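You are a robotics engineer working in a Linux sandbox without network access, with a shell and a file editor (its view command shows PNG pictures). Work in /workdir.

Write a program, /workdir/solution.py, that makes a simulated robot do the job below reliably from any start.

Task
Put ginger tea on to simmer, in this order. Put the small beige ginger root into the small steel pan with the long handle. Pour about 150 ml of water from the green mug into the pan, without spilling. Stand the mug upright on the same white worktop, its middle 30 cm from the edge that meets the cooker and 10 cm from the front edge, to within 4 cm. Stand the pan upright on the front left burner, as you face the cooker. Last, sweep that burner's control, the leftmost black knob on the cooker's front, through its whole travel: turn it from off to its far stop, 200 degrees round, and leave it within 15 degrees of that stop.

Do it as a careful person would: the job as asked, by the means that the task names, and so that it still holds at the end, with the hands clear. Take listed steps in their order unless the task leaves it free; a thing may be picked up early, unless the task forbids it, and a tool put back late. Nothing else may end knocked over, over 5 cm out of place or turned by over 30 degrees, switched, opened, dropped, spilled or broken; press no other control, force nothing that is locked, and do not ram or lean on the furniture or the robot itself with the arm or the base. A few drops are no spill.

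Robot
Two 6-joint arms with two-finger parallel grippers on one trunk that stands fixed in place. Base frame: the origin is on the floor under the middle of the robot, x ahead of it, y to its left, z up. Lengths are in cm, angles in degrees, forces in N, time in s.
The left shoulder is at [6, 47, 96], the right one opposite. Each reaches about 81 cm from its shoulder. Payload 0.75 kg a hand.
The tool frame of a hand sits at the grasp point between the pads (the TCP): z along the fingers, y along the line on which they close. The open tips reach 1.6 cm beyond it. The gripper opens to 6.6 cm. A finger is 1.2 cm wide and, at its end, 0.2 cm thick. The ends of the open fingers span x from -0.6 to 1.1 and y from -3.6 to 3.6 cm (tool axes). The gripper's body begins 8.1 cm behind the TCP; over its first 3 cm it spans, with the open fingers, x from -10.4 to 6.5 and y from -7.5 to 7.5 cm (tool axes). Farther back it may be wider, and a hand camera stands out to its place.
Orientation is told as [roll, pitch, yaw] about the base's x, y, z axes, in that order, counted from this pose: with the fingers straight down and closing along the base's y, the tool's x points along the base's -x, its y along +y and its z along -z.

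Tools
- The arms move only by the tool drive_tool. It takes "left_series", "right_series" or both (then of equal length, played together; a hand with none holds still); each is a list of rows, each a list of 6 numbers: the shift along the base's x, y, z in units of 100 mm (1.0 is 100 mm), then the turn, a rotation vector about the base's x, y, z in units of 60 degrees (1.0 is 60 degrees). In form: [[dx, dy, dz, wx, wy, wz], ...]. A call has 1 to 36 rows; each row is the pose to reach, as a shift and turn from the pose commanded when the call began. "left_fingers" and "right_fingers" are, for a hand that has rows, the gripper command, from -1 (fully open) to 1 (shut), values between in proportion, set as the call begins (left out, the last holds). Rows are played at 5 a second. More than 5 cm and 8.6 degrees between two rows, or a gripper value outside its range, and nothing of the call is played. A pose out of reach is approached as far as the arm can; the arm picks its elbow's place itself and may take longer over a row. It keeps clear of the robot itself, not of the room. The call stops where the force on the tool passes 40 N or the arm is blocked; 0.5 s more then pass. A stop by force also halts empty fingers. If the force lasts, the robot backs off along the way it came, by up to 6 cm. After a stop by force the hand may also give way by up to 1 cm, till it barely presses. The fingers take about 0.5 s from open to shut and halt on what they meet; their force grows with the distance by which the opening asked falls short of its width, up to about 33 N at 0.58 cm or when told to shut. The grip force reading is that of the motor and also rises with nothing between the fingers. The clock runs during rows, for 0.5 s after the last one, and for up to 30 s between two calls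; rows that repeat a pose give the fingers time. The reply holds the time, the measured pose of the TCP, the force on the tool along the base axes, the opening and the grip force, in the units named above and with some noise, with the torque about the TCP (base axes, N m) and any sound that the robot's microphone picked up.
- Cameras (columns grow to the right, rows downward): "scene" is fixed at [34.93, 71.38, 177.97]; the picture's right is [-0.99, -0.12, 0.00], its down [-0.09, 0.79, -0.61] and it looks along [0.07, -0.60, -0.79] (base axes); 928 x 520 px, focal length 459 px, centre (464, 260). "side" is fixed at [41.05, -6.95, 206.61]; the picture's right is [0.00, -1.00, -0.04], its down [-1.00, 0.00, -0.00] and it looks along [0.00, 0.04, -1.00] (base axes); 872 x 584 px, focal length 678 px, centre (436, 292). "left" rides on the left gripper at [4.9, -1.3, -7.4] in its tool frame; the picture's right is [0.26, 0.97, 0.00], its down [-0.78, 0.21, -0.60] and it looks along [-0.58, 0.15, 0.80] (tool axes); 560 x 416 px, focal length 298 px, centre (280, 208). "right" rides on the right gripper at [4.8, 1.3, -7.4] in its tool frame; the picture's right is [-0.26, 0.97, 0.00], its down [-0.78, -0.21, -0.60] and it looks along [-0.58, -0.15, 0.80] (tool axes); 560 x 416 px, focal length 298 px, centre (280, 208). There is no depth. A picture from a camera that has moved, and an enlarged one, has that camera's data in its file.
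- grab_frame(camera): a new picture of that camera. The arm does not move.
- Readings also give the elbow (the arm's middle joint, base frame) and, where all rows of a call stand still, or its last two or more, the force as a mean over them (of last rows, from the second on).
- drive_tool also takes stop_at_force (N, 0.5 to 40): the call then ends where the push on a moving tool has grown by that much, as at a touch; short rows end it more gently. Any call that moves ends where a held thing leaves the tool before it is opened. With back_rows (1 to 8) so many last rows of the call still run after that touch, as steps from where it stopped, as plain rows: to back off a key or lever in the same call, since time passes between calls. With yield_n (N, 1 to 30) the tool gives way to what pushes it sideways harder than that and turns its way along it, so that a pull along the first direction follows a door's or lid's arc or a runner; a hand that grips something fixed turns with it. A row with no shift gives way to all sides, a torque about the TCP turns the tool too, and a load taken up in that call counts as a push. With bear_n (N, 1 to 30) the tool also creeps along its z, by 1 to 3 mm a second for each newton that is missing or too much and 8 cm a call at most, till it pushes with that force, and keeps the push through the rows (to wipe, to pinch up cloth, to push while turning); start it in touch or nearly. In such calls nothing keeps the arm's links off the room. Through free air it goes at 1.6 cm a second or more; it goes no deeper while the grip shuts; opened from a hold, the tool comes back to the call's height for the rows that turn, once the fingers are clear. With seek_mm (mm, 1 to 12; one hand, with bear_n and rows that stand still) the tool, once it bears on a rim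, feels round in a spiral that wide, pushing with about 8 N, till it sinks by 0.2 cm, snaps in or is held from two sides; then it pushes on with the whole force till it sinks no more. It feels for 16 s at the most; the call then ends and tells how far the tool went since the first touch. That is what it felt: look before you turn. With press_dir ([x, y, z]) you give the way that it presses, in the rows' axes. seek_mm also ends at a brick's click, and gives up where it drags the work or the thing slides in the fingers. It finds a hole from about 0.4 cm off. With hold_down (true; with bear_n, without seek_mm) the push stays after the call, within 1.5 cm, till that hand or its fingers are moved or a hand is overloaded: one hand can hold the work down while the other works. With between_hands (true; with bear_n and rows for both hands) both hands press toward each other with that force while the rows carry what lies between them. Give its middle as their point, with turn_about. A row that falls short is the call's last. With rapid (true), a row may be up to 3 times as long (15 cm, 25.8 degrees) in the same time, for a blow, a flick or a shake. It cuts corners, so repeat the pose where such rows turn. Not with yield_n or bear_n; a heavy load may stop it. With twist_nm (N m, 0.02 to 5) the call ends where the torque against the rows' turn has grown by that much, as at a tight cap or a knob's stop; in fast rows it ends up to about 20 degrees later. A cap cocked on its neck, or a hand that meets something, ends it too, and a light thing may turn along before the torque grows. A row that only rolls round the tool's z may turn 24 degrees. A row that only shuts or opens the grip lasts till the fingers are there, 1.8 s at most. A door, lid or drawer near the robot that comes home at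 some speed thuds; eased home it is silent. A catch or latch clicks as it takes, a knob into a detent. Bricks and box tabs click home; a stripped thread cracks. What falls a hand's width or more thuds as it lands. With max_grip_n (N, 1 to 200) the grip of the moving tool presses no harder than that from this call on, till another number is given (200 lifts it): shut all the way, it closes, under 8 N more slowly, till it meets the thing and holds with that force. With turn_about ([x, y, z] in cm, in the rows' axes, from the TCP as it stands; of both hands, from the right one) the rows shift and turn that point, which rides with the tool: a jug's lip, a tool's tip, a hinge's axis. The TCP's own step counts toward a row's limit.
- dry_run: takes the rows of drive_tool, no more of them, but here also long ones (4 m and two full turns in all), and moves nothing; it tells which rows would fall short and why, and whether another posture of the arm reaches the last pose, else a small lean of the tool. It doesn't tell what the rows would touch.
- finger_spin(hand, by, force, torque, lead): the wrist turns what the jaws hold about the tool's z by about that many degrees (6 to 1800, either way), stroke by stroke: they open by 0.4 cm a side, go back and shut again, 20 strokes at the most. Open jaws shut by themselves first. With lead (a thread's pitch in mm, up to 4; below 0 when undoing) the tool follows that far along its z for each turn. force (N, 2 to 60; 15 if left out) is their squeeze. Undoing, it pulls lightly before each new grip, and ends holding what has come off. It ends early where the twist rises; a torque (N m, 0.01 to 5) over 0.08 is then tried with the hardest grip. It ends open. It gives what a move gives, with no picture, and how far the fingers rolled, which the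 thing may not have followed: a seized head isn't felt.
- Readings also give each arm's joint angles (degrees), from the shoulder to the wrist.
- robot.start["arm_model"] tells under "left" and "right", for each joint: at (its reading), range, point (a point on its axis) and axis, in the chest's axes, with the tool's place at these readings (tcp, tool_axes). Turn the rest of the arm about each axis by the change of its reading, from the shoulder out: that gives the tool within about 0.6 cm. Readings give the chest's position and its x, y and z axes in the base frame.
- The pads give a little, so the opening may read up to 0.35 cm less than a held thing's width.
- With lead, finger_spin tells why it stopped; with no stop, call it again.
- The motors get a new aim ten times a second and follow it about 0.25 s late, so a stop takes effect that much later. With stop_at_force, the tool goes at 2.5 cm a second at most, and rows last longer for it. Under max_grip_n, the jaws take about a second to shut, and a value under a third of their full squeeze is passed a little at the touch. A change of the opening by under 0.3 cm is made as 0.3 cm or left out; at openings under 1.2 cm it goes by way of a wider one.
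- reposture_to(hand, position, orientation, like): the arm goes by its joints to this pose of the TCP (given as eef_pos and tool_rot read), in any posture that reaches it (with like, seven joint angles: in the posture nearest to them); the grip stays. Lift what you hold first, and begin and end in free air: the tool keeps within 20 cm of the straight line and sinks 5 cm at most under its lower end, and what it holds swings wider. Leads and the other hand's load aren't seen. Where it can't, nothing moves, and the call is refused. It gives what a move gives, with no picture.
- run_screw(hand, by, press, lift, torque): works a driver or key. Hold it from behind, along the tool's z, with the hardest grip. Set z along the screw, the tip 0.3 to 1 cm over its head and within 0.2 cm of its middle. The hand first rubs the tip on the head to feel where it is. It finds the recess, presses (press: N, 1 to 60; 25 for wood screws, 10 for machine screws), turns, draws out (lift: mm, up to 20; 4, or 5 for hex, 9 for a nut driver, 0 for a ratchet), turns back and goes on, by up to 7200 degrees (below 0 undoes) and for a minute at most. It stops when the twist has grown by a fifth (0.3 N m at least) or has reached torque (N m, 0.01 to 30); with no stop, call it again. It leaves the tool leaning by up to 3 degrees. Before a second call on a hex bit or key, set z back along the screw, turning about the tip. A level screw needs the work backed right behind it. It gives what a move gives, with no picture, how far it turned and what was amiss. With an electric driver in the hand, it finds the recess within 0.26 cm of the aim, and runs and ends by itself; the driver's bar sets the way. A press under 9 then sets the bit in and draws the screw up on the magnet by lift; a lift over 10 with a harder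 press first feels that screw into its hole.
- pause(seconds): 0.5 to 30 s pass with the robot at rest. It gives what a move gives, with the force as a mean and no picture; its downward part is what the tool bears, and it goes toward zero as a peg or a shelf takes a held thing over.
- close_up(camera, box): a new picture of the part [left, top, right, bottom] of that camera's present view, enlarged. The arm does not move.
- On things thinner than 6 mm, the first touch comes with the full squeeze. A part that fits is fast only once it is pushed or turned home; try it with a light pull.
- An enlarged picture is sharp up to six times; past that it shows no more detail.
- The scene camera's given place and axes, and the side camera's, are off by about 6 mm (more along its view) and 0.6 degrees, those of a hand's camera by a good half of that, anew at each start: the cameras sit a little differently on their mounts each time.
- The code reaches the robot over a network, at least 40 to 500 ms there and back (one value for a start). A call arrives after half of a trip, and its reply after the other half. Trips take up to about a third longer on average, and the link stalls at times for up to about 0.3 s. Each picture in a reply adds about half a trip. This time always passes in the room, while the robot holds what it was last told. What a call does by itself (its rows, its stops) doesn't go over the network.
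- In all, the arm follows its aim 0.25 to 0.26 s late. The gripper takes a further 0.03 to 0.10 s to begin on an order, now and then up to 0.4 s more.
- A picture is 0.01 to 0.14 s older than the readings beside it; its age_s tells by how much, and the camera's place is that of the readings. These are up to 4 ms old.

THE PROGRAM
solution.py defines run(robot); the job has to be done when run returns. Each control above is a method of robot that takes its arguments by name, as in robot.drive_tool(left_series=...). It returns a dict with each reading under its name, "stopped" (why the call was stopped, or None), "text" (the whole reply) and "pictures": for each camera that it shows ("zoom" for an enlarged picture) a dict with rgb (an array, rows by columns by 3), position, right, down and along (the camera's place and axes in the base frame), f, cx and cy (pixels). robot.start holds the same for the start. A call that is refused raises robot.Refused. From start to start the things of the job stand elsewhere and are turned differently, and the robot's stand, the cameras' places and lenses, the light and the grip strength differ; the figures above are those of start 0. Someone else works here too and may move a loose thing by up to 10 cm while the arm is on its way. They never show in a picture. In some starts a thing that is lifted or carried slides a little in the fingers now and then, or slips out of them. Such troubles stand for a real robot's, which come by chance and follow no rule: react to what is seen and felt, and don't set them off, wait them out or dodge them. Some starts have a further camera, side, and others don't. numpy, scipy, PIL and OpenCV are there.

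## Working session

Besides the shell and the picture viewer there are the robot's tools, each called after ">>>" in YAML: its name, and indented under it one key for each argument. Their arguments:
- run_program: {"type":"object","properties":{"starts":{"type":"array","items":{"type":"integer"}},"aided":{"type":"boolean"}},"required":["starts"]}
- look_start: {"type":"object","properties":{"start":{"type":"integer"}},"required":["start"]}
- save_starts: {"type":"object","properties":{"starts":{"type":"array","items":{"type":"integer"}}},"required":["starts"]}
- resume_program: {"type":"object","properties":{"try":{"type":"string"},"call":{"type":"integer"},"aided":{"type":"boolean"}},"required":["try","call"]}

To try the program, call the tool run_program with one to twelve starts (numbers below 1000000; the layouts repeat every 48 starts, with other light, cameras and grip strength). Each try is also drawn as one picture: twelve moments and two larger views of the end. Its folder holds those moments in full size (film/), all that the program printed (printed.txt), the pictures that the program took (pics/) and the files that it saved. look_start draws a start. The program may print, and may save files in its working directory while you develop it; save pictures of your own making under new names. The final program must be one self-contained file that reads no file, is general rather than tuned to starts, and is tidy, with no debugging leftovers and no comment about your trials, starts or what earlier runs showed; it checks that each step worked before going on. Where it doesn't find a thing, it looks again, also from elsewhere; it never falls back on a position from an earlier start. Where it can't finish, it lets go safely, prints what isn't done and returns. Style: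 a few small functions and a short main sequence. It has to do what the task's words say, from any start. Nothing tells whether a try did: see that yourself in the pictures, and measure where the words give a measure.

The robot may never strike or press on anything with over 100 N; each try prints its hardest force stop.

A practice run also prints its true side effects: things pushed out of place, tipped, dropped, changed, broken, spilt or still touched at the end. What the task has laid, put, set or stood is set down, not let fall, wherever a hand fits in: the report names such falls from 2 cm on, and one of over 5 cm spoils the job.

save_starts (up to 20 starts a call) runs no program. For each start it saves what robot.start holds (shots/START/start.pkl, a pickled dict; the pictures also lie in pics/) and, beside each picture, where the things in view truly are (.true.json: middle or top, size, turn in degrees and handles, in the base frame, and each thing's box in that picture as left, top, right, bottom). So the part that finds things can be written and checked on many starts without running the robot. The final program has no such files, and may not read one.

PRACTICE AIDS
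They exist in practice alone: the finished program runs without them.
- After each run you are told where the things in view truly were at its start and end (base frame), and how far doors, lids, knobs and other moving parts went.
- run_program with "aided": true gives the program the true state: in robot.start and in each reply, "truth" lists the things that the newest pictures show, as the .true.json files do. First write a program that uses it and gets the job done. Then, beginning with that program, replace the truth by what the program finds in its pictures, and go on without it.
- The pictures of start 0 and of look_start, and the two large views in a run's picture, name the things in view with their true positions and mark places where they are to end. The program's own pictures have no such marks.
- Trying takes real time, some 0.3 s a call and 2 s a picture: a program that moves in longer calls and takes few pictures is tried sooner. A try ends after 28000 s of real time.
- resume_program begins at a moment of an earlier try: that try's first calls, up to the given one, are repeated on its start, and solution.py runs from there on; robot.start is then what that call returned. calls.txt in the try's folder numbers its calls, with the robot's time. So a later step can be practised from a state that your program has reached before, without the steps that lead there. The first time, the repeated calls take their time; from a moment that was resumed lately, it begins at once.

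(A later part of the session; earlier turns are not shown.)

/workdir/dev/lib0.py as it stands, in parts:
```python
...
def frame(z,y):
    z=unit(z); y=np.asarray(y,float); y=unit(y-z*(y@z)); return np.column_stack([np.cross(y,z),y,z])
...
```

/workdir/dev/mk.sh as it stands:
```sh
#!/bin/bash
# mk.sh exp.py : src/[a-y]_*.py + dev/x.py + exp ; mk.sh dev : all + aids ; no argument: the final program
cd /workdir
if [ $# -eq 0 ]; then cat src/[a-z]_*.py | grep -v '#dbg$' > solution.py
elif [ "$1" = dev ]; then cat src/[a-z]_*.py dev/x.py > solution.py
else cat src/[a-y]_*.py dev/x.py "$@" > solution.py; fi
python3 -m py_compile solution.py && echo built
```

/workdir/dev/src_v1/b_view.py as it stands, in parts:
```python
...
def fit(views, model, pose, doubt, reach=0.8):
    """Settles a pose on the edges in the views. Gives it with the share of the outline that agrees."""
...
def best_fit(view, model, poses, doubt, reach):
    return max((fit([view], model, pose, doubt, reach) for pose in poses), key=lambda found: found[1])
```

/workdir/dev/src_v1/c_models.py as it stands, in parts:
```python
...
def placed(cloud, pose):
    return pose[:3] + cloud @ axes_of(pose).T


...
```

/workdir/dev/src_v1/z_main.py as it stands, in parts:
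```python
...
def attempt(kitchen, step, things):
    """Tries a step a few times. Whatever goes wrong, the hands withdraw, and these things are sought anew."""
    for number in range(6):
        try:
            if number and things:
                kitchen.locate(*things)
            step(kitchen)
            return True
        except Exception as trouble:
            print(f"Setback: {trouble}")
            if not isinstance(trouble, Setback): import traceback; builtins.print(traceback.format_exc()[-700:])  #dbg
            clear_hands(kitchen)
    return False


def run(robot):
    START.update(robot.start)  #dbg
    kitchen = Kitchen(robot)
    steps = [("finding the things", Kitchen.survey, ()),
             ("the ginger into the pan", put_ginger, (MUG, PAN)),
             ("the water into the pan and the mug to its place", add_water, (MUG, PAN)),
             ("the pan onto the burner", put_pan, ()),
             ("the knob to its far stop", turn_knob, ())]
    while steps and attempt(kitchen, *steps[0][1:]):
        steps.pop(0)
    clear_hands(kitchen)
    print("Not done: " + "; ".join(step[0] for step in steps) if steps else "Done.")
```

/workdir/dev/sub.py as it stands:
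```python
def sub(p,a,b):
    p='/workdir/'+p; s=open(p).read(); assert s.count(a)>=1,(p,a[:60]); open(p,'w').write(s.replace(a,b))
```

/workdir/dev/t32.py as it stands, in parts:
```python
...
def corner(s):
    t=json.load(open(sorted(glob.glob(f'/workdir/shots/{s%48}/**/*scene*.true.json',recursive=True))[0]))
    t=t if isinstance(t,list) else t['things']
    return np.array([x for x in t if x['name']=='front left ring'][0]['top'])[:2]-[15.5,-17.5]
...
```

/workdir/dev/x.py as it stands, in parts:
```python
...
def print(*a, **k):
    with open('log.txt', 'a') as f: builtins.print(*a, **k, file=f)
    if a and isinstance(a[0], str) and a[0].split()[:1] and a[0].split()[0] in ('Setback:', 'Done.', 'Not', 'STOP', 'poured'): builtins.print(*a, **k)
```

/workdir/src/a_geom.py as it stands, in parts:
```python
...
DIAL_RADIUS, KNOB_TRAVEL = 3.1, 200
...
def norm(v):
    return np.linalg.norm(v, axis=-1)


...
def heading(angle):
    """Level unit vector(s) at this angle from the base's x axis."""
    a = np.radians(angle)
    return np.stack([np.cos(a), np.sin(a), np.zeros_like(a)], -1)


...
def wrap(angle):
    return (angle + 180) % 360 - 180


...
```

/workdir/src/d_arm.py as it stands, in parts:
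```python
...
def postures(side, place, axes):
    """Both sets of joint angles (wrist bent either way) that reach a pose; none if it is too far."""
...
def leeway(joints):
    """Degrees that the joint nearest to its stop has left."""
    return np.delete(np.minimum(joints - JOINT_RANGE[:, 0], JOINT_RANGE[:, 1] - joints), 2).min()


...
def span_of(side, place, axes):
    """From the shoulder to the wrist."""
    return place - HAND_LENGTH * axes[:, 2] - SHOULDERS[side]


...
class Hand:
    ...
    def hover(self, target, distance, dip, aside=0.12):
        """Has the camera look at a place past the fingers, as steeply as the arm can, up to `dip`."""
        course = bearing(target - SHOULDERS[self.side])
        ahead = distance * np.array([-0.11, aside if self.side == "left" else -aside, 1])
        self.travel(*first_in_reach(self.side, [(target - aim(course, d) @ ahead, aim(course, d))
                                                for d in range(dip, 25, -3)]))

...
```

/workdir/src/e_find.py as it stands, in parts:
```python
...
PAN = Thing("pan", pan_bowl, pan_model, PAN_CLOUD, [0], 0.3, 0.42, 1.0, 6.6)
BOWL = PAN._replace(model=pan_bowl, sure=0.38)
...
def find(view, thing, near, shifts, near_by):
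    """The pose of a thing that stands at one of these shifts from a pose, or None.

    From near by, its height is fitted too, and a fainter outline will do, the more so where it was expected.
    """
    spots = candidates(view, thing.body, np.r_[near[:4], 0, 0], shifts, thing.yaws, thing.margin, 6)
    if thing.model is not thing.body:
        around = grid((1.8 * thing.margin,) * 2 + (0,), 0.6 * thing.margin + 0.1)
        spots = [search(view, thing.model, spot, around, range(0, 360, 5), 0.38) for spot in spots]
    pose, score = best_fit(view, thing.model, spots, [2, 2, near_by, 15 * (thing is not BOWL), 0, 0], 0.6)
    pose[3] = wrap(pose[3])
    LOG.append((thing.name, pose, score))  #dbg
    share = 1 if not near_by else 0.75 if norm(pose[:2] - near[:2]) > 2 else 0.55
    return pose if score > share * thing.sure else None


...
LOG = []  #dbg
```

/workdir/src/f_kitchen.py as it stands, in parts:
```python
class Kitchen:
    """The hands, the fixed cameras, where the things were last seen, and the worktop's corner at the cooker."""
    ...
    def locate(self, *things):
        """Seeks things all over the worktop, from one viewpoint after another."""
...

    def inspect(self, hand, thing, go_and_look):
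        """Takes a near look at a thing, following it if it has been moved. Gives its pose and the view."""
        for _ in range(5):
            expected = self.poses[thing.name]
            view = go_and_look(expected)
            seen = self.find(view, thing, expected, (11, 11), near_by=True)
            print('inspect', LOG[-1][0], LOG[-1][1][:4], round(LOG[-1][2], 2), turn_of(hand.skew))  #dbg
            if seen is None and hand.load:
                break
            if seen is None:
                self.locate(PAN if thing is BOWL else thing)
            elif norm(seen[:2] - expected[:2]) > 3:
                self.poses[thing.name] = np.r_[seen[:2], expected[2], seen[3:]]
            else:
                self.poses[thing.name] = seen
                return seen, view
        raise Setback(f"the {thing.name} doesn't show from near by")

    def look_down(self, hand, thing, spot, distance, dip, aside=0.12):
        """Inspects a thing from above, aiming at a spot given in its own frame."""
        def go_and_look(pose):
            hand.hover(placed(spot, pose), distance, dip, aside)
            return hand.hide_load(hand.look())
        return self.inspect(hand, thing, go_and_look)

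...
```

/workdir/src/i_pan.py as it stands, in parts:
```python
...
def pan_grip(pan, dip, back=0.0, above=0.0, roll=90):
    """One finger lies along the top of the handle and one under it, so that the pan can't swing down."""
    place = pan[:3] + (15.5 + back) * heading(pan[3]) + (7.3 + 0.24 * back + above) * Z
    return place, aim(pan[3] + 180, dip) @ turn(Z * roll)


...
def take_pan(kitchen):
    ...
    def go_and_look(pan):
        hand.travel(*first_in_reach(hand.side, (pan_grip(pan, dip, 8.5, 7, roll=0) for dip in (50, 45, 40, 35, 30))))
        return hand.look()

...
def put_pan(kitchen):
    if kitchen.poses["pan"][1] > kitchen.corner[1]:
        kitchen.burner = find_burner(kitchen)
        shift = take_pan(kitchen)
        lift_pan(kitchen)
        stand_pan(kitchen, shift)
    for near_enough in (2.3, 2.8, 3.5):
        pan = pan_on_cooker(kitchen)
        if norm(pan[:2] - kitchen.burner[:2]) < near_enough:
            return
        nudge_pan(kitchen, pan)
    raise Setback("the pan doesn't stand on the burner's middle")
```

View /workdir/dev/a.png

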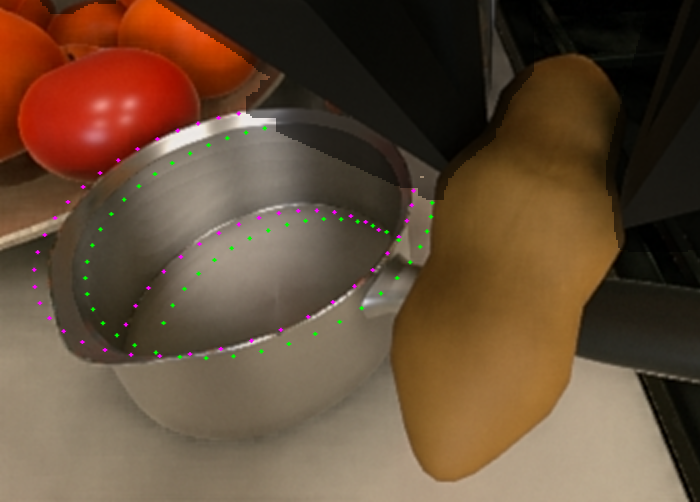

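```bash
cd /workdir/dev; head -12 ../src/a_geom.py; cat > ed.py <<'EOF'
from sub import sub
sub('src/e_find.py','''    pose, score = best_fit(view, thing.model, spots, [2, 2, near_by, 15 * (thing is not BOWL), 0, 0], 0.6)
    pose[3] = wrap(pose[3])
    LOG.append((thing.name, pose, score))  #dbg
    share = 1 if not near_by else 0.75 if norm(pose[:2] - near[:2]) > 2 else 0.55
    return pose if score > share * thing.sure else None
''','''
    def certainty(found):
        pose, score = found
        return score / thing.sure / (1 if not near_by else 0.75 if norm(pose[:2] - near[:2]) > 2 else 0.55)
    doubt = [2, 2, near_by, 15 * (thing is not BOWL), 0, 0]
    pose, score = max((fit([view], thing.model, spot, doubt, 0.6) for spot in spots), key=certainty)
    pose[3] = wrap(pose[3])
    LOG.append((thing.name, pose, score))  #dbg
    return pose if certainty((pose, score)) > 1 else None
''')
sub('src/f_kitchen.py','''            if seen is None and hand.load:
                break
            if seen is None:
                self.locate(PAN if thing is BOWL else thing)
''','''            if seen is None:
                if not hand.load:
                    self.locate(PAN if thing is BOWL else thing)
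''')
sub('src/f_kitchen.py','''        """Inspects a thing from above, aiming at a spot given in its own frame."""
        def go_and_look(pose):
            hand.hover(placed(spot, pose), distance, dip, aside)
''','''        """Inspects a thing from above, aiming at a spot given in its own frame, each time from farther off."""
        distances = iter(distance + 2 * np.arange(LOOKS))

        def go_and_look(pose):
            hand.hover(placed(spot, pose), next(distances), dip, aside)
''')
sub('src/f_kitchen.py','''        for _ in range(5):
            expected =''','''        for _ in range(LOOKS):
            expected =''')
EOF
python3 ed.py; sed -n 12,45p ../src/a_geom.py; cat moved.py | head -40
```

```text
"""Ginger tea: ginger into the pan, water from the mug, mug aside, pan on the burner, knob round.

Lengths are in cm, angles in degrees, places in the robot's base frame.
"""
import copy
from collections import namedtuple
from itertools import chain, product

import cv2
import numpy as np
from scipy import ndimage
from scipy.spatial import ConvexHull, cKDTree
from scipy.spatial import ConvexHull, cKDTree
from scipy.spatial.transform import Rotation

X, Y, Z = np.eye(3)
FINGERS_DOWN = np.diag([-1.0, 1.0, -1.0])

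SHOULDERS = {"left": np.array([6.0, 47.0, 96.0]), "right": np.array([6.0, -47.0, 96.0])}
UPPER_ARM, FOREARM, HAND_LENGTH, ELBOW_OFFSET = 30.6, 30.0, 20.0, 11.25
FULL_STRETCH = 58.5
CAMERA_PLACE = np.array([4.9, 0, -7.4])
JOINT_RANGE = np.array([(-175, 175), (-104, 70), (0, 0), (2, 178), (-175, 175), (-105, 126), (-175, 175)])

WORKTOP_Z, GRATE_Z, CLEAR_Z = 91.4, 94.6, 108.0
MUG_RADIUS, MUG_BORE, MUG_HEIGHT, MUG_DEPTH, EAR_COURSE = 3.87, 3.5, 9.5, 8.9, 162
HOOKED_AXES, CARRYING_TIP = Rotation.from_rotvec([62, -95, -72], degrees=True).as_matrix(), 32
PAN_RADIUS, PAN_HEIGHT, HANDLE_COURSE = 6.8, 6.9, -125
DIAL_RADIUS, KNOB_TRAVEL = 3.1, 200


# ---------------------------------------------------------------- geometry

def norm(v):
    return np.linalg.norm(v, axis=-1)


def unit(v):
    v = np.asarray(v, float)
    return v / norm(v)[..., None]


def heading(angle):
    """Level unit vector(s) at this angle from the base's x axis."""
    a = np.radians(angle)
    return np.stack([np.cos(a), np.sin(a), np.zeros_like(a)], -1)
import sys,re,glob,numpy as np
for d in sorted(sum([glob.glob('/workdir/runs/'+a+'*') for a in sys.argv[1:]],[])):
    try: L=open(d+'/log.txt').read().splitlines()
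    except FileNotFoundError: continue
    last={}; out=[]
    for l in L:
        if l.startswith('locate'):
            for n,v in re.findall(r"\('(\w+)', array\(\[([^\]]*)\]",l):
                p=np.array([float(x) for x in v.split(',')])
                if n in last and np.linalg.norm(p[:2]-last[n][:2])>2.2: out.append(f'L:{n} {(p-last[n]).round(1)[[0,1,3]]}')
                last[n]=p
        m=re.match(r'inspect (\w+) \[([^\]]*)\] ([\d.]+)',l)
        if m:
            n=m[1]; p=np.array(m[2].split(),float)
            if n in last and np.linalg.norm(p[:2]-last[n][:2])>2.2: out.append(f'{n} {(p-last[n]).round(1)[[0,1,3]]} s{m[3]}')
            last[n]=p
        if l.startswith(('rolled','down')): last.pop('mug' if l[0]=='r' else 'pan',None)
    print(d.split('/')[-1],*out,sep=' | ')
```

```bash
cd /workdir/dev; cat > ed.py <<'EOF'
from sub import sub
sub('src/a_geom.py','''DIAL_RADIUS, KNOB_TRAVEL = 3.1, 200
''','''DIAL_RADIUS, KNOB_TRAVEL = 3.1, 200
LOOKS = 5
''')
EOF
python3 ed.py; python3 moved.py 080 082; cat > e38.py <<'EOF'

_survey = Kitchen.survey
def fake(self):
    _survey(self)
    rng = np.random.default_rng(int(self.corner[0] * 1000) % 1000)
    self.rng = rng
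    for name in ("ginger", "pan"):
        shove(self, name)
def shove(self, name):
    d = self.rng.uniform(6, 10) * heading(self.rng.uniform(0, 360))
    self.poses[name] = self.poses[name] + np.r_[d, 0, 0, 0]
    builtins.print('shoved', name, d[:2].round())
Kitchen.survey = fake
_water, _pan = add_water, put_pan
def add_water(k):
    if not hasattr(k, 'w'):
        k.w = 1; shove(k, 'mug'); shove(k, 'pan')
    _water(k)
def put_pan(k):
    if not hasattr(k, 'p'):
        k.p = 1; shove(k, 'pan')
    _pan(k)
def turn_knob(k): pass
EOF
cd ..; dev/mk.sh src/z_main.py dev/e38.py
```

```text
080_start0
080_start144
080_start150 | L:ginger [-24.5 -13.4 -36. ]
080_start166
080_start2
080_start6
082_start4805
082_start4807 | mug [-0.6 -2.1 -5.7] s0.27
082_start4814
082_start4815
082_start4816 | pan [11.4  9.   0. ] s0.26 | L:pan [-11.3  -9.1  -0.1]
082_start4819
082_start4821
082_start4826 | L:ginger [-21.5   1.8 -80.6]
082_start4828 | pan [1.7 1.7 0. ] s0.4
082_start4832
082_start4833
082_start4834
built
```

>>> run_program:
  starts: [4816,2,0,23]
  aided: true

```text
start 4816: the program ran to its end; ended at 264 s after 181 calls; force stops 0; side effects: none; picture: runs/084_start4816/film.png
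truly, at the start (base frame, cm): ginger root middle [33.4, 5.7, 92.4], turned -65.0 degrees; milk pan middle [51.9, 11.9, 96.3], turned -125.0 degrees; mug middle [38.4, 22.9, 96.1], turned 150.0 degrees; left worktop top [44.0, 33.0, 91.4], turned -90.0 degrees; front left ring top [46.5, -16.5, 94.6], turned -90.0 degrees; front left knob middle [26.8, -12.9, 85.3], turned to 0.0 degrees (shut 0.0, open 200.0); burner cap middle [46.5, -57.5, 92.7], turned -90.0 degrees; back right knob middle [26.8, -50.0, 85.3], turned to 0.0 degrees (shut 0.0, open 200.0); front right knob middle [26.8, -61.1, 85.3], turned to 0.0 degrees (shut 0.0, open 200.0); right hob grate middle [58.2, -54.6, 92.7], turned -90.0 degrees; back left knob middle [26.8, -24.0, 85.3], turned to 0.0 degrees (shut 0.0, open 200.0); burner cap middle [46.5, -16.5, 92.7], turned -90.0 degrees; pink gerbera middle [71.2, 8.6, 115.6], turned -90.0 degrees; left hob grate middle [58.2, -19.4, 92.7], turned -90.0 degrees; apple middle [65.5, 25.2, 97.5], turned -104.0 degrees; pink gerbera middle [71.4, 13.8, 115.3], turned -90.0 degrees
truly, at the end (base frame, cm): ginger root middle [45.3, -14.7, 96.1], turned -29.0 degrees; milk pan middle [41.0, -21.9, 99.5], turned -124.0 degrees; mug middle [40.7, 31.2, 96.1], turned 149.0 degrees; left worktop top [44.0, 33.0, 91.4], turned -90.0 degrees; front left ring top [46.5, -16.5, 94.6], turned -90.0 degrees; front left knob middle [26.8, -12.9, 85.3], turned to 0.0 degrees (shut 0.0, open 200.0); back right knob middle [26.8, -50.0, 85.3], turned to 0.0 degrees (shut 0.0, open 200.0); burner cap middle [46.5, -57.5, 92.7], turned -90.0 degrees; front right knob middle [26.8, -61.1, 85.3], turned to 0.0 degrees (shut 0.0, open 200.0); right hob grate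 middle [58.2, -54.6, 92.7], turned -90.0 degrees; back left knob middle [26.8, -24.0, 85.3], turned to 0.0 degrees (shut 0.0, open 200.0); orange middle [64.9, 39.8, 98.0], turned -54.0 degrees; burner cap middle [46.5, -16.5, 92.7], turned -90.0 degrees
truly, parts that move: front left knob turns from 0 (shut) to 200 (open) degrees: 0 at the start, 0 to 0 on the way, 0 at the end; back right knob turns from 0 (shut) to 200 (open) degrees: 0 at the start, 0 to 0 on the way, 0 at the end; front right knob turns from 0 (shut) to 200 (open) degrees: 0 at the start, 0 to 0 on the way, 0 at the end; back left knob turns from 0 (shut) to 200 (open) degrees: 0 at the start, 0 to 0 on the way, 0 at the end; utensil drawer slides from 0 (shut) to 400 (open) mm: 0 at the start, 0 to 0 on the way, 0 at the end
shoved ginger [1. 7.]
shoved pan [ 9. -3.]
shoved mug [2. 9.]
shoved pan [ 7. -1.]
poured 154.9001527760619
shoved pan [-7. -7.]
Done.

start 2: the program ran to its end; ended at 240 s after 178 calls; force stops 0; side effects: none; picture: runs/084_start2/film.png
truly, at the start (base frame, cm): ginger root middle [38.5, -6.6, 92.4], turned 97.0 degrees; milk pan middle [56.9, -3.2, 96.3], turned -125.0 degrees; mug middle [43.5, 7.9, 96.1], turned 150.0 degrees; left worktop top [49.0, 18.0, 91.4], turned -90.0 degrees; front left ring top [51.5, -31.5, 94.6], turned -90.0 degrees; front left knob middle [31.8, -27.9, 85.3], turned to 0.0 degrees (shut 0.0, open 200.0); burner cap middle [51.5, -31.5, 92.7], turned -90.0 degrees; back left knob middle [31.8, -39.0, 85.3], turned to 0.0 degrees (shut 0.0, open 200.0)
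truly, at the end (base frame, cm): ginger root middle [59.8, 2.7, 92.9], turned 155.0 degrees; milk pan middle [57.0, -3.4, 96.3], turned -121.0 degrees; mug middle [45.7, 15.8, 96.1], turned 156.0 degrees; left worktop top [49.0, 18.0, 91.4], turned -90.0 degrees; front left ring top [51.5, -31.5, 94.6], turned -90.0 degrees; front left knob middle [31.8, -27.9, 85.3], turned to 0.0 degrees (shut 0.0, open 200.0); back left knob middle [31.8, -39.0, 85.3], turned to 0.0 degrees (shut 0.0, open 200.0); back right knob middle [31.8, -65.0, 85.3], turned to 0.0 degrees (shut 0.0, open 200.0); burner cap middle [51.5, -31.5, 92.7], turned -90.0 degrees; burner cap middle [51.5, -72.5, 92.7], turned -90.0 degrees; front right knob middle [31.8, -76.1, 85.3], turned to 0.0 degrees (shut 0.0, open 200.0); left hob grate middle [63.1, -34.4, 92.7], turned -90.0 degrees
truly, parts that move: front left knob turns from 0 (shut) to 200 (open) degrees: 0 at the start, 0 to 0 on the way, 0 at the end; back left knob turns from 0 (shut) to 200 (open) degrees: 0 at the start, 0 to 0 on the way, 0 at the end; back right knob turns from 0 (shut) to 200 (open) degrees: 0 at the start, 0 to 0 on the way, 0 at the end; front right knob turns from 0 (shut) to 200 (open) degrees: 0 at the start, 0 to 0 on the way, 0 at the end; utensil drawer slides from 0 (shut) to 400 (open) mm: 0 at the start, 0 to 0 on the way, 0 at the end
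shoved ginger [2. 8.]
shoved pan [6. 4.]
shoved mug [-1. -6.]
shoved pan [-4.  6.]
poured 150.0895890252525
shoved pan [ 6. -6.]
Setback: the right arm can't reach
Setback: the right arm can't reach
Setback: the right arm can't reach
Setback: the right arm can't reach
Setback: the right arm can't reach
Setback: the right arm can't reach
Not done: the pan onto the burner; the knob to its far stop

start 0: the program ran to its end; ended at 324 s after 181 calls; force stops 0; side effects: ginger root was let fall 3 cm into its place; picture: runs/084_start0/film.png
truly, at the start (base frame, cm): ginger root middle [43.6, 0.8, 92.4], turned -80.0 degrees; milk pan middle [61.9, 1.9, 96.3], turned -125.0 degrees; mug middle [48.4, 12.9, 96.1], turned 150.0 degrees; left worktop top [54.0, 23.0, 91.4], turned -90.0 degrees; front left ring top [56.5, -26.5, 94.6], turned -90.0 degrees; front left knob middle [36.8, -22.9, 85.3], turned to 0.0 degrees (shut 0.0, open 200.0); back right knob middle [36.8, -60.0, 85.3], turned to 0.0 degrees (shut 0.0, open 200.0); back left knob middle [36.8, -34.0, 85.3], turned to 0.0 degrees (shut 0.0, open 200.0); front right knob middle [36.8, -71.1, 85.3], turned to 0.0 degrees (shut 0.0, open 200.0); burner cap middle [56.5, -67.5, 92.7], turned -90.0 degrees; burner cap middle [56.5, -26.5, 92.7], turned -90.0 degrees
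truly, at the end (base frame, cm): ginger root middle [56.0, -25.7, 96.1], turned -42.0 degrees; milk pan middle [51.6, -31.4, 99.5], turned -125.0 degrees; mug middle [50.5, 21.6, 96.1], turned 155.0 degrees; left worktop top [54.0, 23.0, 91.4], turned -90.0 degrees; front left ring top [56.5, -26.5, 94.6], turned -90.0 degrees; front left knob middle [36.8, -22.9, 85.3], turned to 0.0 degrees (shut 0.0, open 200.0); back right knob middle [36.8, -60.0, 85.3], turned to 0.0 degrees (shut 0.0, open 200.0); back left knob middle [36.8, -34.0, 85.3], turned to 0.0 degrees (shut 0.0, open 200.0); front right knob middle [36.8, -71.1, 85.3], turned to 0.0 degrees (shut 0.0, open 200.0); burner cap middle [56.5, -67.5, 92.7], turned -90.0 degrees; burner cap middle [56.5, -26.5, 92.7], turned -90.0 degrees
truly, parts that move: front left knob turns from 0 (shut) to 200 (open) degrees: 0 at the start, 0 to 0 on the way, 0 at the end; back right knob turns from 0 (shut) to 200 (open) degrees: 0 at the start, 0 to 0 on the way, 0 at the end; back left knob turns from 0 (shut) to 200 (open) degrees: 0 at the start, 0 to 0 on the way, 0 at the end; front right knob turns from 0 (shut) to 200 (open) degrees: 0 at the start, 0 to 0 on the way, 0 at the end; utensil drawer slides from 0 (shut) to 400 (open) mm: 0 at the start, 0 to 0 on the way, 0 at the end
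shoved ginger [-5. -4.]
shoved pan [ 1. -9.]
shoved mug [ 3. -6.]
shoved pan [-3. -6.]
poured 162.5970547773569
shoved pan [4. 7.]
Done.

start 23: the program ran to its end; ended at 297 s after 174 calls; force stops 0; side effects: none; picture: runs/084_start23/film.png
truly, at the start (base frame, cm): ginger root middle [33.2, 16.6, 92.4], turned -69.0 degrees; milk pan middle [51.9, 16.9, 96.3], turned -125.0 degrees; mug middle [38.4, 27.9, 96.1], turned 150.0 degrees; left worktop top [44.0, 38.0, 91.4], turned -90.0 degrees; front left ring top [46.5, -11.5, 94.6], turned -90.0 degrees; front left knob middle [26.8, -7.9, 85.3], turned to 0.0 degrees (shut 0.0, open 200.0); burner cap middle [46.5, -52.5, 92.7], turned -90.0 degrees; back right knob middle [26.8, -45.0, 85.3], turned to 0.0 degrees (shut 0.0, open 200.0); front right knob middle [26.8, -56.1, 85.3], turned to 0.0 degrees (shut 0.0, open 200.0); right hob grate middle [58.2, -49.6, 92.7], turned -90.0 degrees; back left knob middle [26.8, -19.0, 85.3], turned to 0.0 degrees (shut 0.0, open 200.0); pink gerbera middle [71.2, 13.6, 115.6], turned -90.0 degrees; apple middle [65.5, 30.2, 97.5], turned -104.0 degrees; pink gerbera middle [71.4, 18.8, 115.3], turned -90.0 degrees; orange middle [64.9, 44.8, 98.0], turned -54.0 degrees
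truly, at the end (base frame, cm): ginger root middle [56.0, 23.9, 92.9], turned -22.0 degrees; milk pan middle [51.4, 17.6, 96.3], turned -128.0 degrees; mug middle [40.0, 34.8, 96.1], turned 159.0 degrees; left worktop top [44.0, 38.0, 91.4], turned -90.0 degrees; front left ring top [46.5, -11.5, 94.6], turned -90.0 degrees; front left knob middle [26.8, -7.9, 85.3], turned to 0.0 degrees (shut 0.0, open 200.0); burner cap middle [46.5, -52.5, 92.7], turned -90.0 degrees; back right knob middle [26.8, -45.0, 85.3], turned to 0.0 degrees (shut 0.0, open 200.0); front right knob middle [26.8, -56.1, 85.3], turned to 0.0 degrees (shut 0.0, open 200.0); right hob grate middle [58.2, -49.6, 92.7], turned -90.0 degrees; back left knob middle [26.8, -19.0, 85.3], turned to 0.0 degrees (shut 0.0, open 200.0); orange middle [64.9, 44.8, 98.0], turned -54.0 degrees
truly, parts that move: front left knob turns from 0 (shut) to 200 (open) degrees: 0 at the start, 0 to 0 on the way, 0 at the end; back right knob turns from 0 (shut) to 200 (open) degrees: 0 at the start, 0 to 0 on the way, 0 at the end; front right knob turns from 0 (shut) to 200 (open) degrees: 0 at the start, 0 to 0 on the way, 0 at the end; back left knob turns from 0 (shut) to 200 (open) degrees: 0 at the start, 0 to 0 on the way, 0 at the end; utensil drawer slides from 0 (shut) to 400 (open) mm: 0 at the start, 0 to 0 on the way, 0 at the end
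shoved ginger [ 6. -8.]
shoved pan [ 7. -1.]
shoved mug [ 7. -3.]
shoved pan [-2.  6.]
poured 130.84733402201502
shoved pan [6. 8.]
Setback: the right arm can't reach
Setback: the right arm can't reach
Setback: the right arm can't reach
Setback: the right arm can't reach
Setback: the right arm can't reach
Setback: the right arm can't reach
Not done: the pan onto the burner; the knob to its far stop
```

```bash
cd /workdir; grep -E "^(inspect|locate|shoved|Setback|water|poured)" runs/084_start2/log.txt | cut -c1-120 | head -24; grep -E "^(water|poured|aimed|watch|handle)" runs/084_start23/log.txt | cut -c1-150; cat > dev/t45.py <<'EOF'
from pv import *
np.set_printoptions(precision=0,suppress=True,linewidth=150)
def st(pose):
    P=postures('right',*pose); 
    return f"{norm(span_of('right',*pose)):4.0f}/{max([leeway(j) for j in P],default=-99):4.0f}"
for C in ((36,-14),(31,6),(36,6),(41,-9),(31,-19)):
    for d in ((0,0),(6,-6),(6,8),(-7,-7),(-7,7),(10,0),(0,-8)):
        pan=np.r_[C[0]+26+d[0],C[1]+17+d[1],91.4,-125,0,0]
        print(C,d,'look',*[st(pan_grip(pan,dip,8.5,7,roll=0)) for dip in (50,40,30)],'sight',st(pan_grip(pan,27,9,1.2)),'grip',st(pan_grip(pan,27)))
EOF
cd dev; python3 t45.py
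```

```text
locate [('ginger', array([38.46, -6.85, 91.4 , 95.55]), 0.6), ('mug', array([ 44.92,   6.56,  91.4 , 149.77]), 0.49), ('
inspect ginger [38.94 -6.15 90.99 95.27] 0.64 [-3.49 -2.03  2.6 ]
inspect ginger [39.1  -5.96 91.02 95.52] 0.68 [-3.5  -1.81  3.12]
inspect pan [  61.64    3.74   91.56 -124.79] 0.58 [-2.05 -2.99  4.36]
inspect pan [  61.27    3.6    91.37 -124.79] 0.56 [-1.93 -2.52  3.71]
inspect pan [  61.56    3.87   91.52 -124.79] 0.67 [-3.53 -2.27  3.56]
inspect mug [ 45.58   7.79  90.95 150.18] 0.45 [-3.33 -1.98  2.66]
inspect mug [ 45.61   7.61  90.57 150.19] 0.58 [-3.2  -2.06  1.75]
water [ 45.61   7.61  90.56 150.26] 0.46 depth 3.15 0.43 ml 221
inspect mug [ 45.45   7.64  90.78 149.89] 0.55 [-3.45 -1.88  2.2 ]
water [ 45.43   7.66  90.83 149.92] 0.44 depth 3.2 0.43 ml 219
inspect mug [ 45.39   7.7   91.02 149.53] 0.47 [-3.55 -1.83  2.1 ]
water [ 45.32   7.75  91.24 149.47] 0.35 depth 3.45 0.42 ml 210
inspect pan [  61.02    3.31   91.3  -121.14] 0.7 [ 0.61  0.78 -1.66]
inspect pan [  61.17    3.26   91.38 -121.09] 0.64 [ 0.41  0.78 -1.98]
inspect mug [ 47.69  15.87  90.88 161.76] 0.52 [-3.37 -2.26  2.06]
water [ 47.72  15.86  90.75 161.79] 0.42 depth 6.75 0.23 ml 83
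inspect mug [ 47.73  15.77  90.95 155.71] 0.42 [-3.37 -2.17  1.54]
water [ 47.65  15.81  91.3  155.66] 0.36 depth 7.38 0.22 ml 59
inspect mug [ 47.7   15.95  90.88 156.11] 0.4 [-3.85 -1.79  1.52]
water [ 47.6   15.93  91.31 155.81] 0.35 depth 7.1 0.25 ml 69
poured 150.0895890252525
inspect pan [73.04  0.84 88.61 45.36] 0.32 [ 0.16 -0.89 -2.31]
Setback: the right arm can't reach
water [ 40.57  27.21  91.2  149.7 ] 0.38 depth 3.65 0.44 ml 202
water [ 40.66  27.22  91.27 149.68] 0.38 depth 3.65 0.44 ml 202
water [ 40.61  27.21  91.36 149.66] 0.38 depth 3.58 0.44 ml 205
handle 0.1 0.63 watch 0.59 tilt 23.1 slid [ 2.  2. -7.] pan [-0.7 -2.4 -2. ] ('true', 23, 105.0) err [-0.1 -0.1 -0.2] edge [-1.5 -1.4 13.7]
handle 0.1 0.63 watch 0.68 tilt 35.4 slid [ 2.  2. -6.] pan [-0.4 -0.6  0.3] ('true', 36, 100.6) err [-0.1 -0.1 -0.1] edge [-0.3 -2.6  9.8]
handle 0.1 0.58 watch 0.66 tilt 36.6 slid [ 2.  2. -5.] pan [-0.1 -0.  -0. ] ('true', 37, 98.6) err [-0.  -0.1 -0.1] edge [ 0.  -3.2  7.9]
handle 0.1 0.64 watch 0.69 tilt 51.9 slid [ 1.  2. -4.] pan [-0.3 -0.5  0.5] ('true', 54, 97.6) err [-0.1  0.  -0.1] edge [ 0.2 -3.8  7.1]
handle 0.1 0.64 watch 0.47 tilt 69.9 slid [ 1.  1. -2.] pan [-0.4 -0.7  0.8] ('true', 72, 97.6) err [-0.1  0.6 -0.5] edge [ 0.4 -3.8  6.8]
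aimed 70.7
handle 0.1 0.65 watch 0.64 tilt 37.5 slid [ 2.  2. -6.] pan [ 0.2  0.8 -0.7] ('true', 38, 102.2) err [ 0.   0.  -0.5] edge [ 1.  -4.5 11. ]
water [ 42.17  34.86  90.92 159.5 ] 0.4 depth 7.55 0.26 ml 52
water [ 43.51  35.88  90.22 163.05] 0.27 depth 6.55 0.25 ml 90
water [ 42.61  34.39  91.16 157.36] 0.25 depth 7.6 0.31 ml 50
poured 130.84733402201502
(36, -14) (0, 0) look   48/  62   45/  66   42/  68 sight   38/  65 grip   45/  48
(36, -14) (6, -6) look   51/  56   48/  59   45/  61 sight   42/  58 grip   48/  44
(36, -14) (6, 8) look   56/  41   53/  47   50/  51 sight   47/  49 grip   54/  30
(36, -14) (-7, -7) look   41/  72   38/  64   35/  56 sight   30/  46 grip   36/  59
(36, -14) (-7, 7) look   47/  65   44/  69   41/  71 sight   37/  61 grip   44/  50
(36, -14) (10, 0) look   56/  42   53/  48   50/  51 sight   47/  49 grip   53/  32
(36, -14) (0, -8) look   46/  68   43/  71   40/  69 sight   36/  59 grip   41/  54
(31, 6) (0, 0) look   57/  40   53/  47   50/  50 sight   47/  49 grip   55/  29
(31, 6) (6, -6) look   56/  42   53/  48   50/  51 sight   46/  50 grip   54/  30
(31, 6) (6, 8) look   66/ -99   62/ -99   59/  24 sight   56/  28 grip   64/ -99
(31, 6) (-7, -7) look   48/  62   45/  66   42/  69 sight   38/  64 grip   45/  48
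(31, 6) (-7, 7) look   59/  33   55/  41   52/  46 sight   49/  40 grip   57/  23
(31, 6) (10, 0) look   62/ -99   59/  28   56/  35 sight   53/  36 grip   61/ -99
(31, 6) (0, -8) look   51/  55   48/  59   45/  62 sight   41/  60 grip   49/  42
(36, 6) (0, 0) look   59/  29   56/  39   53/  44 sight   50/  43 grip   58/  21
(36, 6) (6, -6) look   60/  29   56/  39   53/  43 sight   50/  43 grip   58/  21
(36, 6) (6, 8) look   68/ -99   65/ -99   62/ -99 sight   59/  17 grip   67/ -99
(36, 6) (-7, -7) look   51/  56   47/  60   44/  63 sight   41/  61 grip   48/  43
(36, 6) (-7, 7) look   61/ -99   58/  35   55/  40 sight   51/  40 grip   59/  15
(36, 6) (10, 0) look   66/ -99   63/ -99   60/  22 sight   57/  27 grip   65/ -99
(36, 6) (0, -8) look   54/  47   51/  52   48/  55 sight   45/  53 grip   52/  35
(41, -9) (0, 0) look   54/  48   51/  52   48/  55 sight   45/  53 grip   52/  36
(41, -9) (6, -6) look   56/  41   54/  46   51/  49 sight   48/  48 grip   54/  31
(41, -9) (6, 8) look   63/ -99   59/  27   57/  35 sight   53/  36 grip   61/ -99
(41, -9) (-7, -7) look   46/  67   43/  71   40/  69 sight   36/  59 grip   42/  53
(41, -9) (-7, 7) look   53/  50   50/  55   47/  58 sight   43/  56 grip   51/  38
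(41, -9) (10, 0) look   62/ -99   59/  29   56/  36 sight   53/  36 grip   60/  11
(41, -9) (0, -8) look   51/  56   48/  59   45/  61 sight   42/  59 grip   48/  43
(31, -19) (0, 0) look   43/  75   40/  69   37/  61 sight   32/  51 grip   38/  59
(31, -19) (6, -6) look   46/  68   43/  71   40/  70 sight   36/  60 grip   41/  54
(31, -19) (6, 8) look   50/  57   47/  61   44/  63 sight   40/  61 grip   47/  44
(31, -19) (-7, -7) look   36/  60   33/  53   30/  46 sight   25/  36 grip   30/  45
(31, -19) (-7, 7) look   42/  73   38/  65   35/  57 sight   30/  47 grip   37/  47
(31, -19) (10, 0) look   50/  57   47/  61   45/  63 sight   41/  60 grip   47/  44
(31, -19) (0, -8) look   41/  70   38/  64   35/  57 sight   31/  48 grip   35/  58
```

```bash
cd /workdir/dev; cat > ed.py <<'EOF'
from sub import sub
sub('src/f_kitchen.py','''    def inspect(self, hand''','''    def on_worktop(self, thing):
        return self.poses[thing.name][1] > self.corner[1]

    def inspect(self, hand''')
sub('src/i_pan.py','''    if kitchen.poses["pan"][1] > kitchen.corner[1]:
''','''    if kitchen.on_worktop(PAN):
''')
sub('src/i_pan.py','''for dip in (50, 45, 40, 35, 30))))''','''for dip in range(50, 20, -5))))''')
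sub('src/z_main.py','''            if number and things:
                kitchen.locate(*things)
''','''            sought = list(filter(kitchen.on_worktop, things))
            if number and sought:
                kitchen.locate(*sought)
''')
sub('src/z_main.py','''put_pan, ()),''','''put_pan, (PAN,)),''')
EOF
python3 ed.py; cd ..; dev/mk.sh; python3 dev/lint.py; wc -l solution.py; cp solution.py dev/final_v2.py; rm -rf dev/src_v2; cp -r src dev/src_v2;  dev/mk.sh dev
```

```text
built
1388 lines
1388 solution.py
built
```

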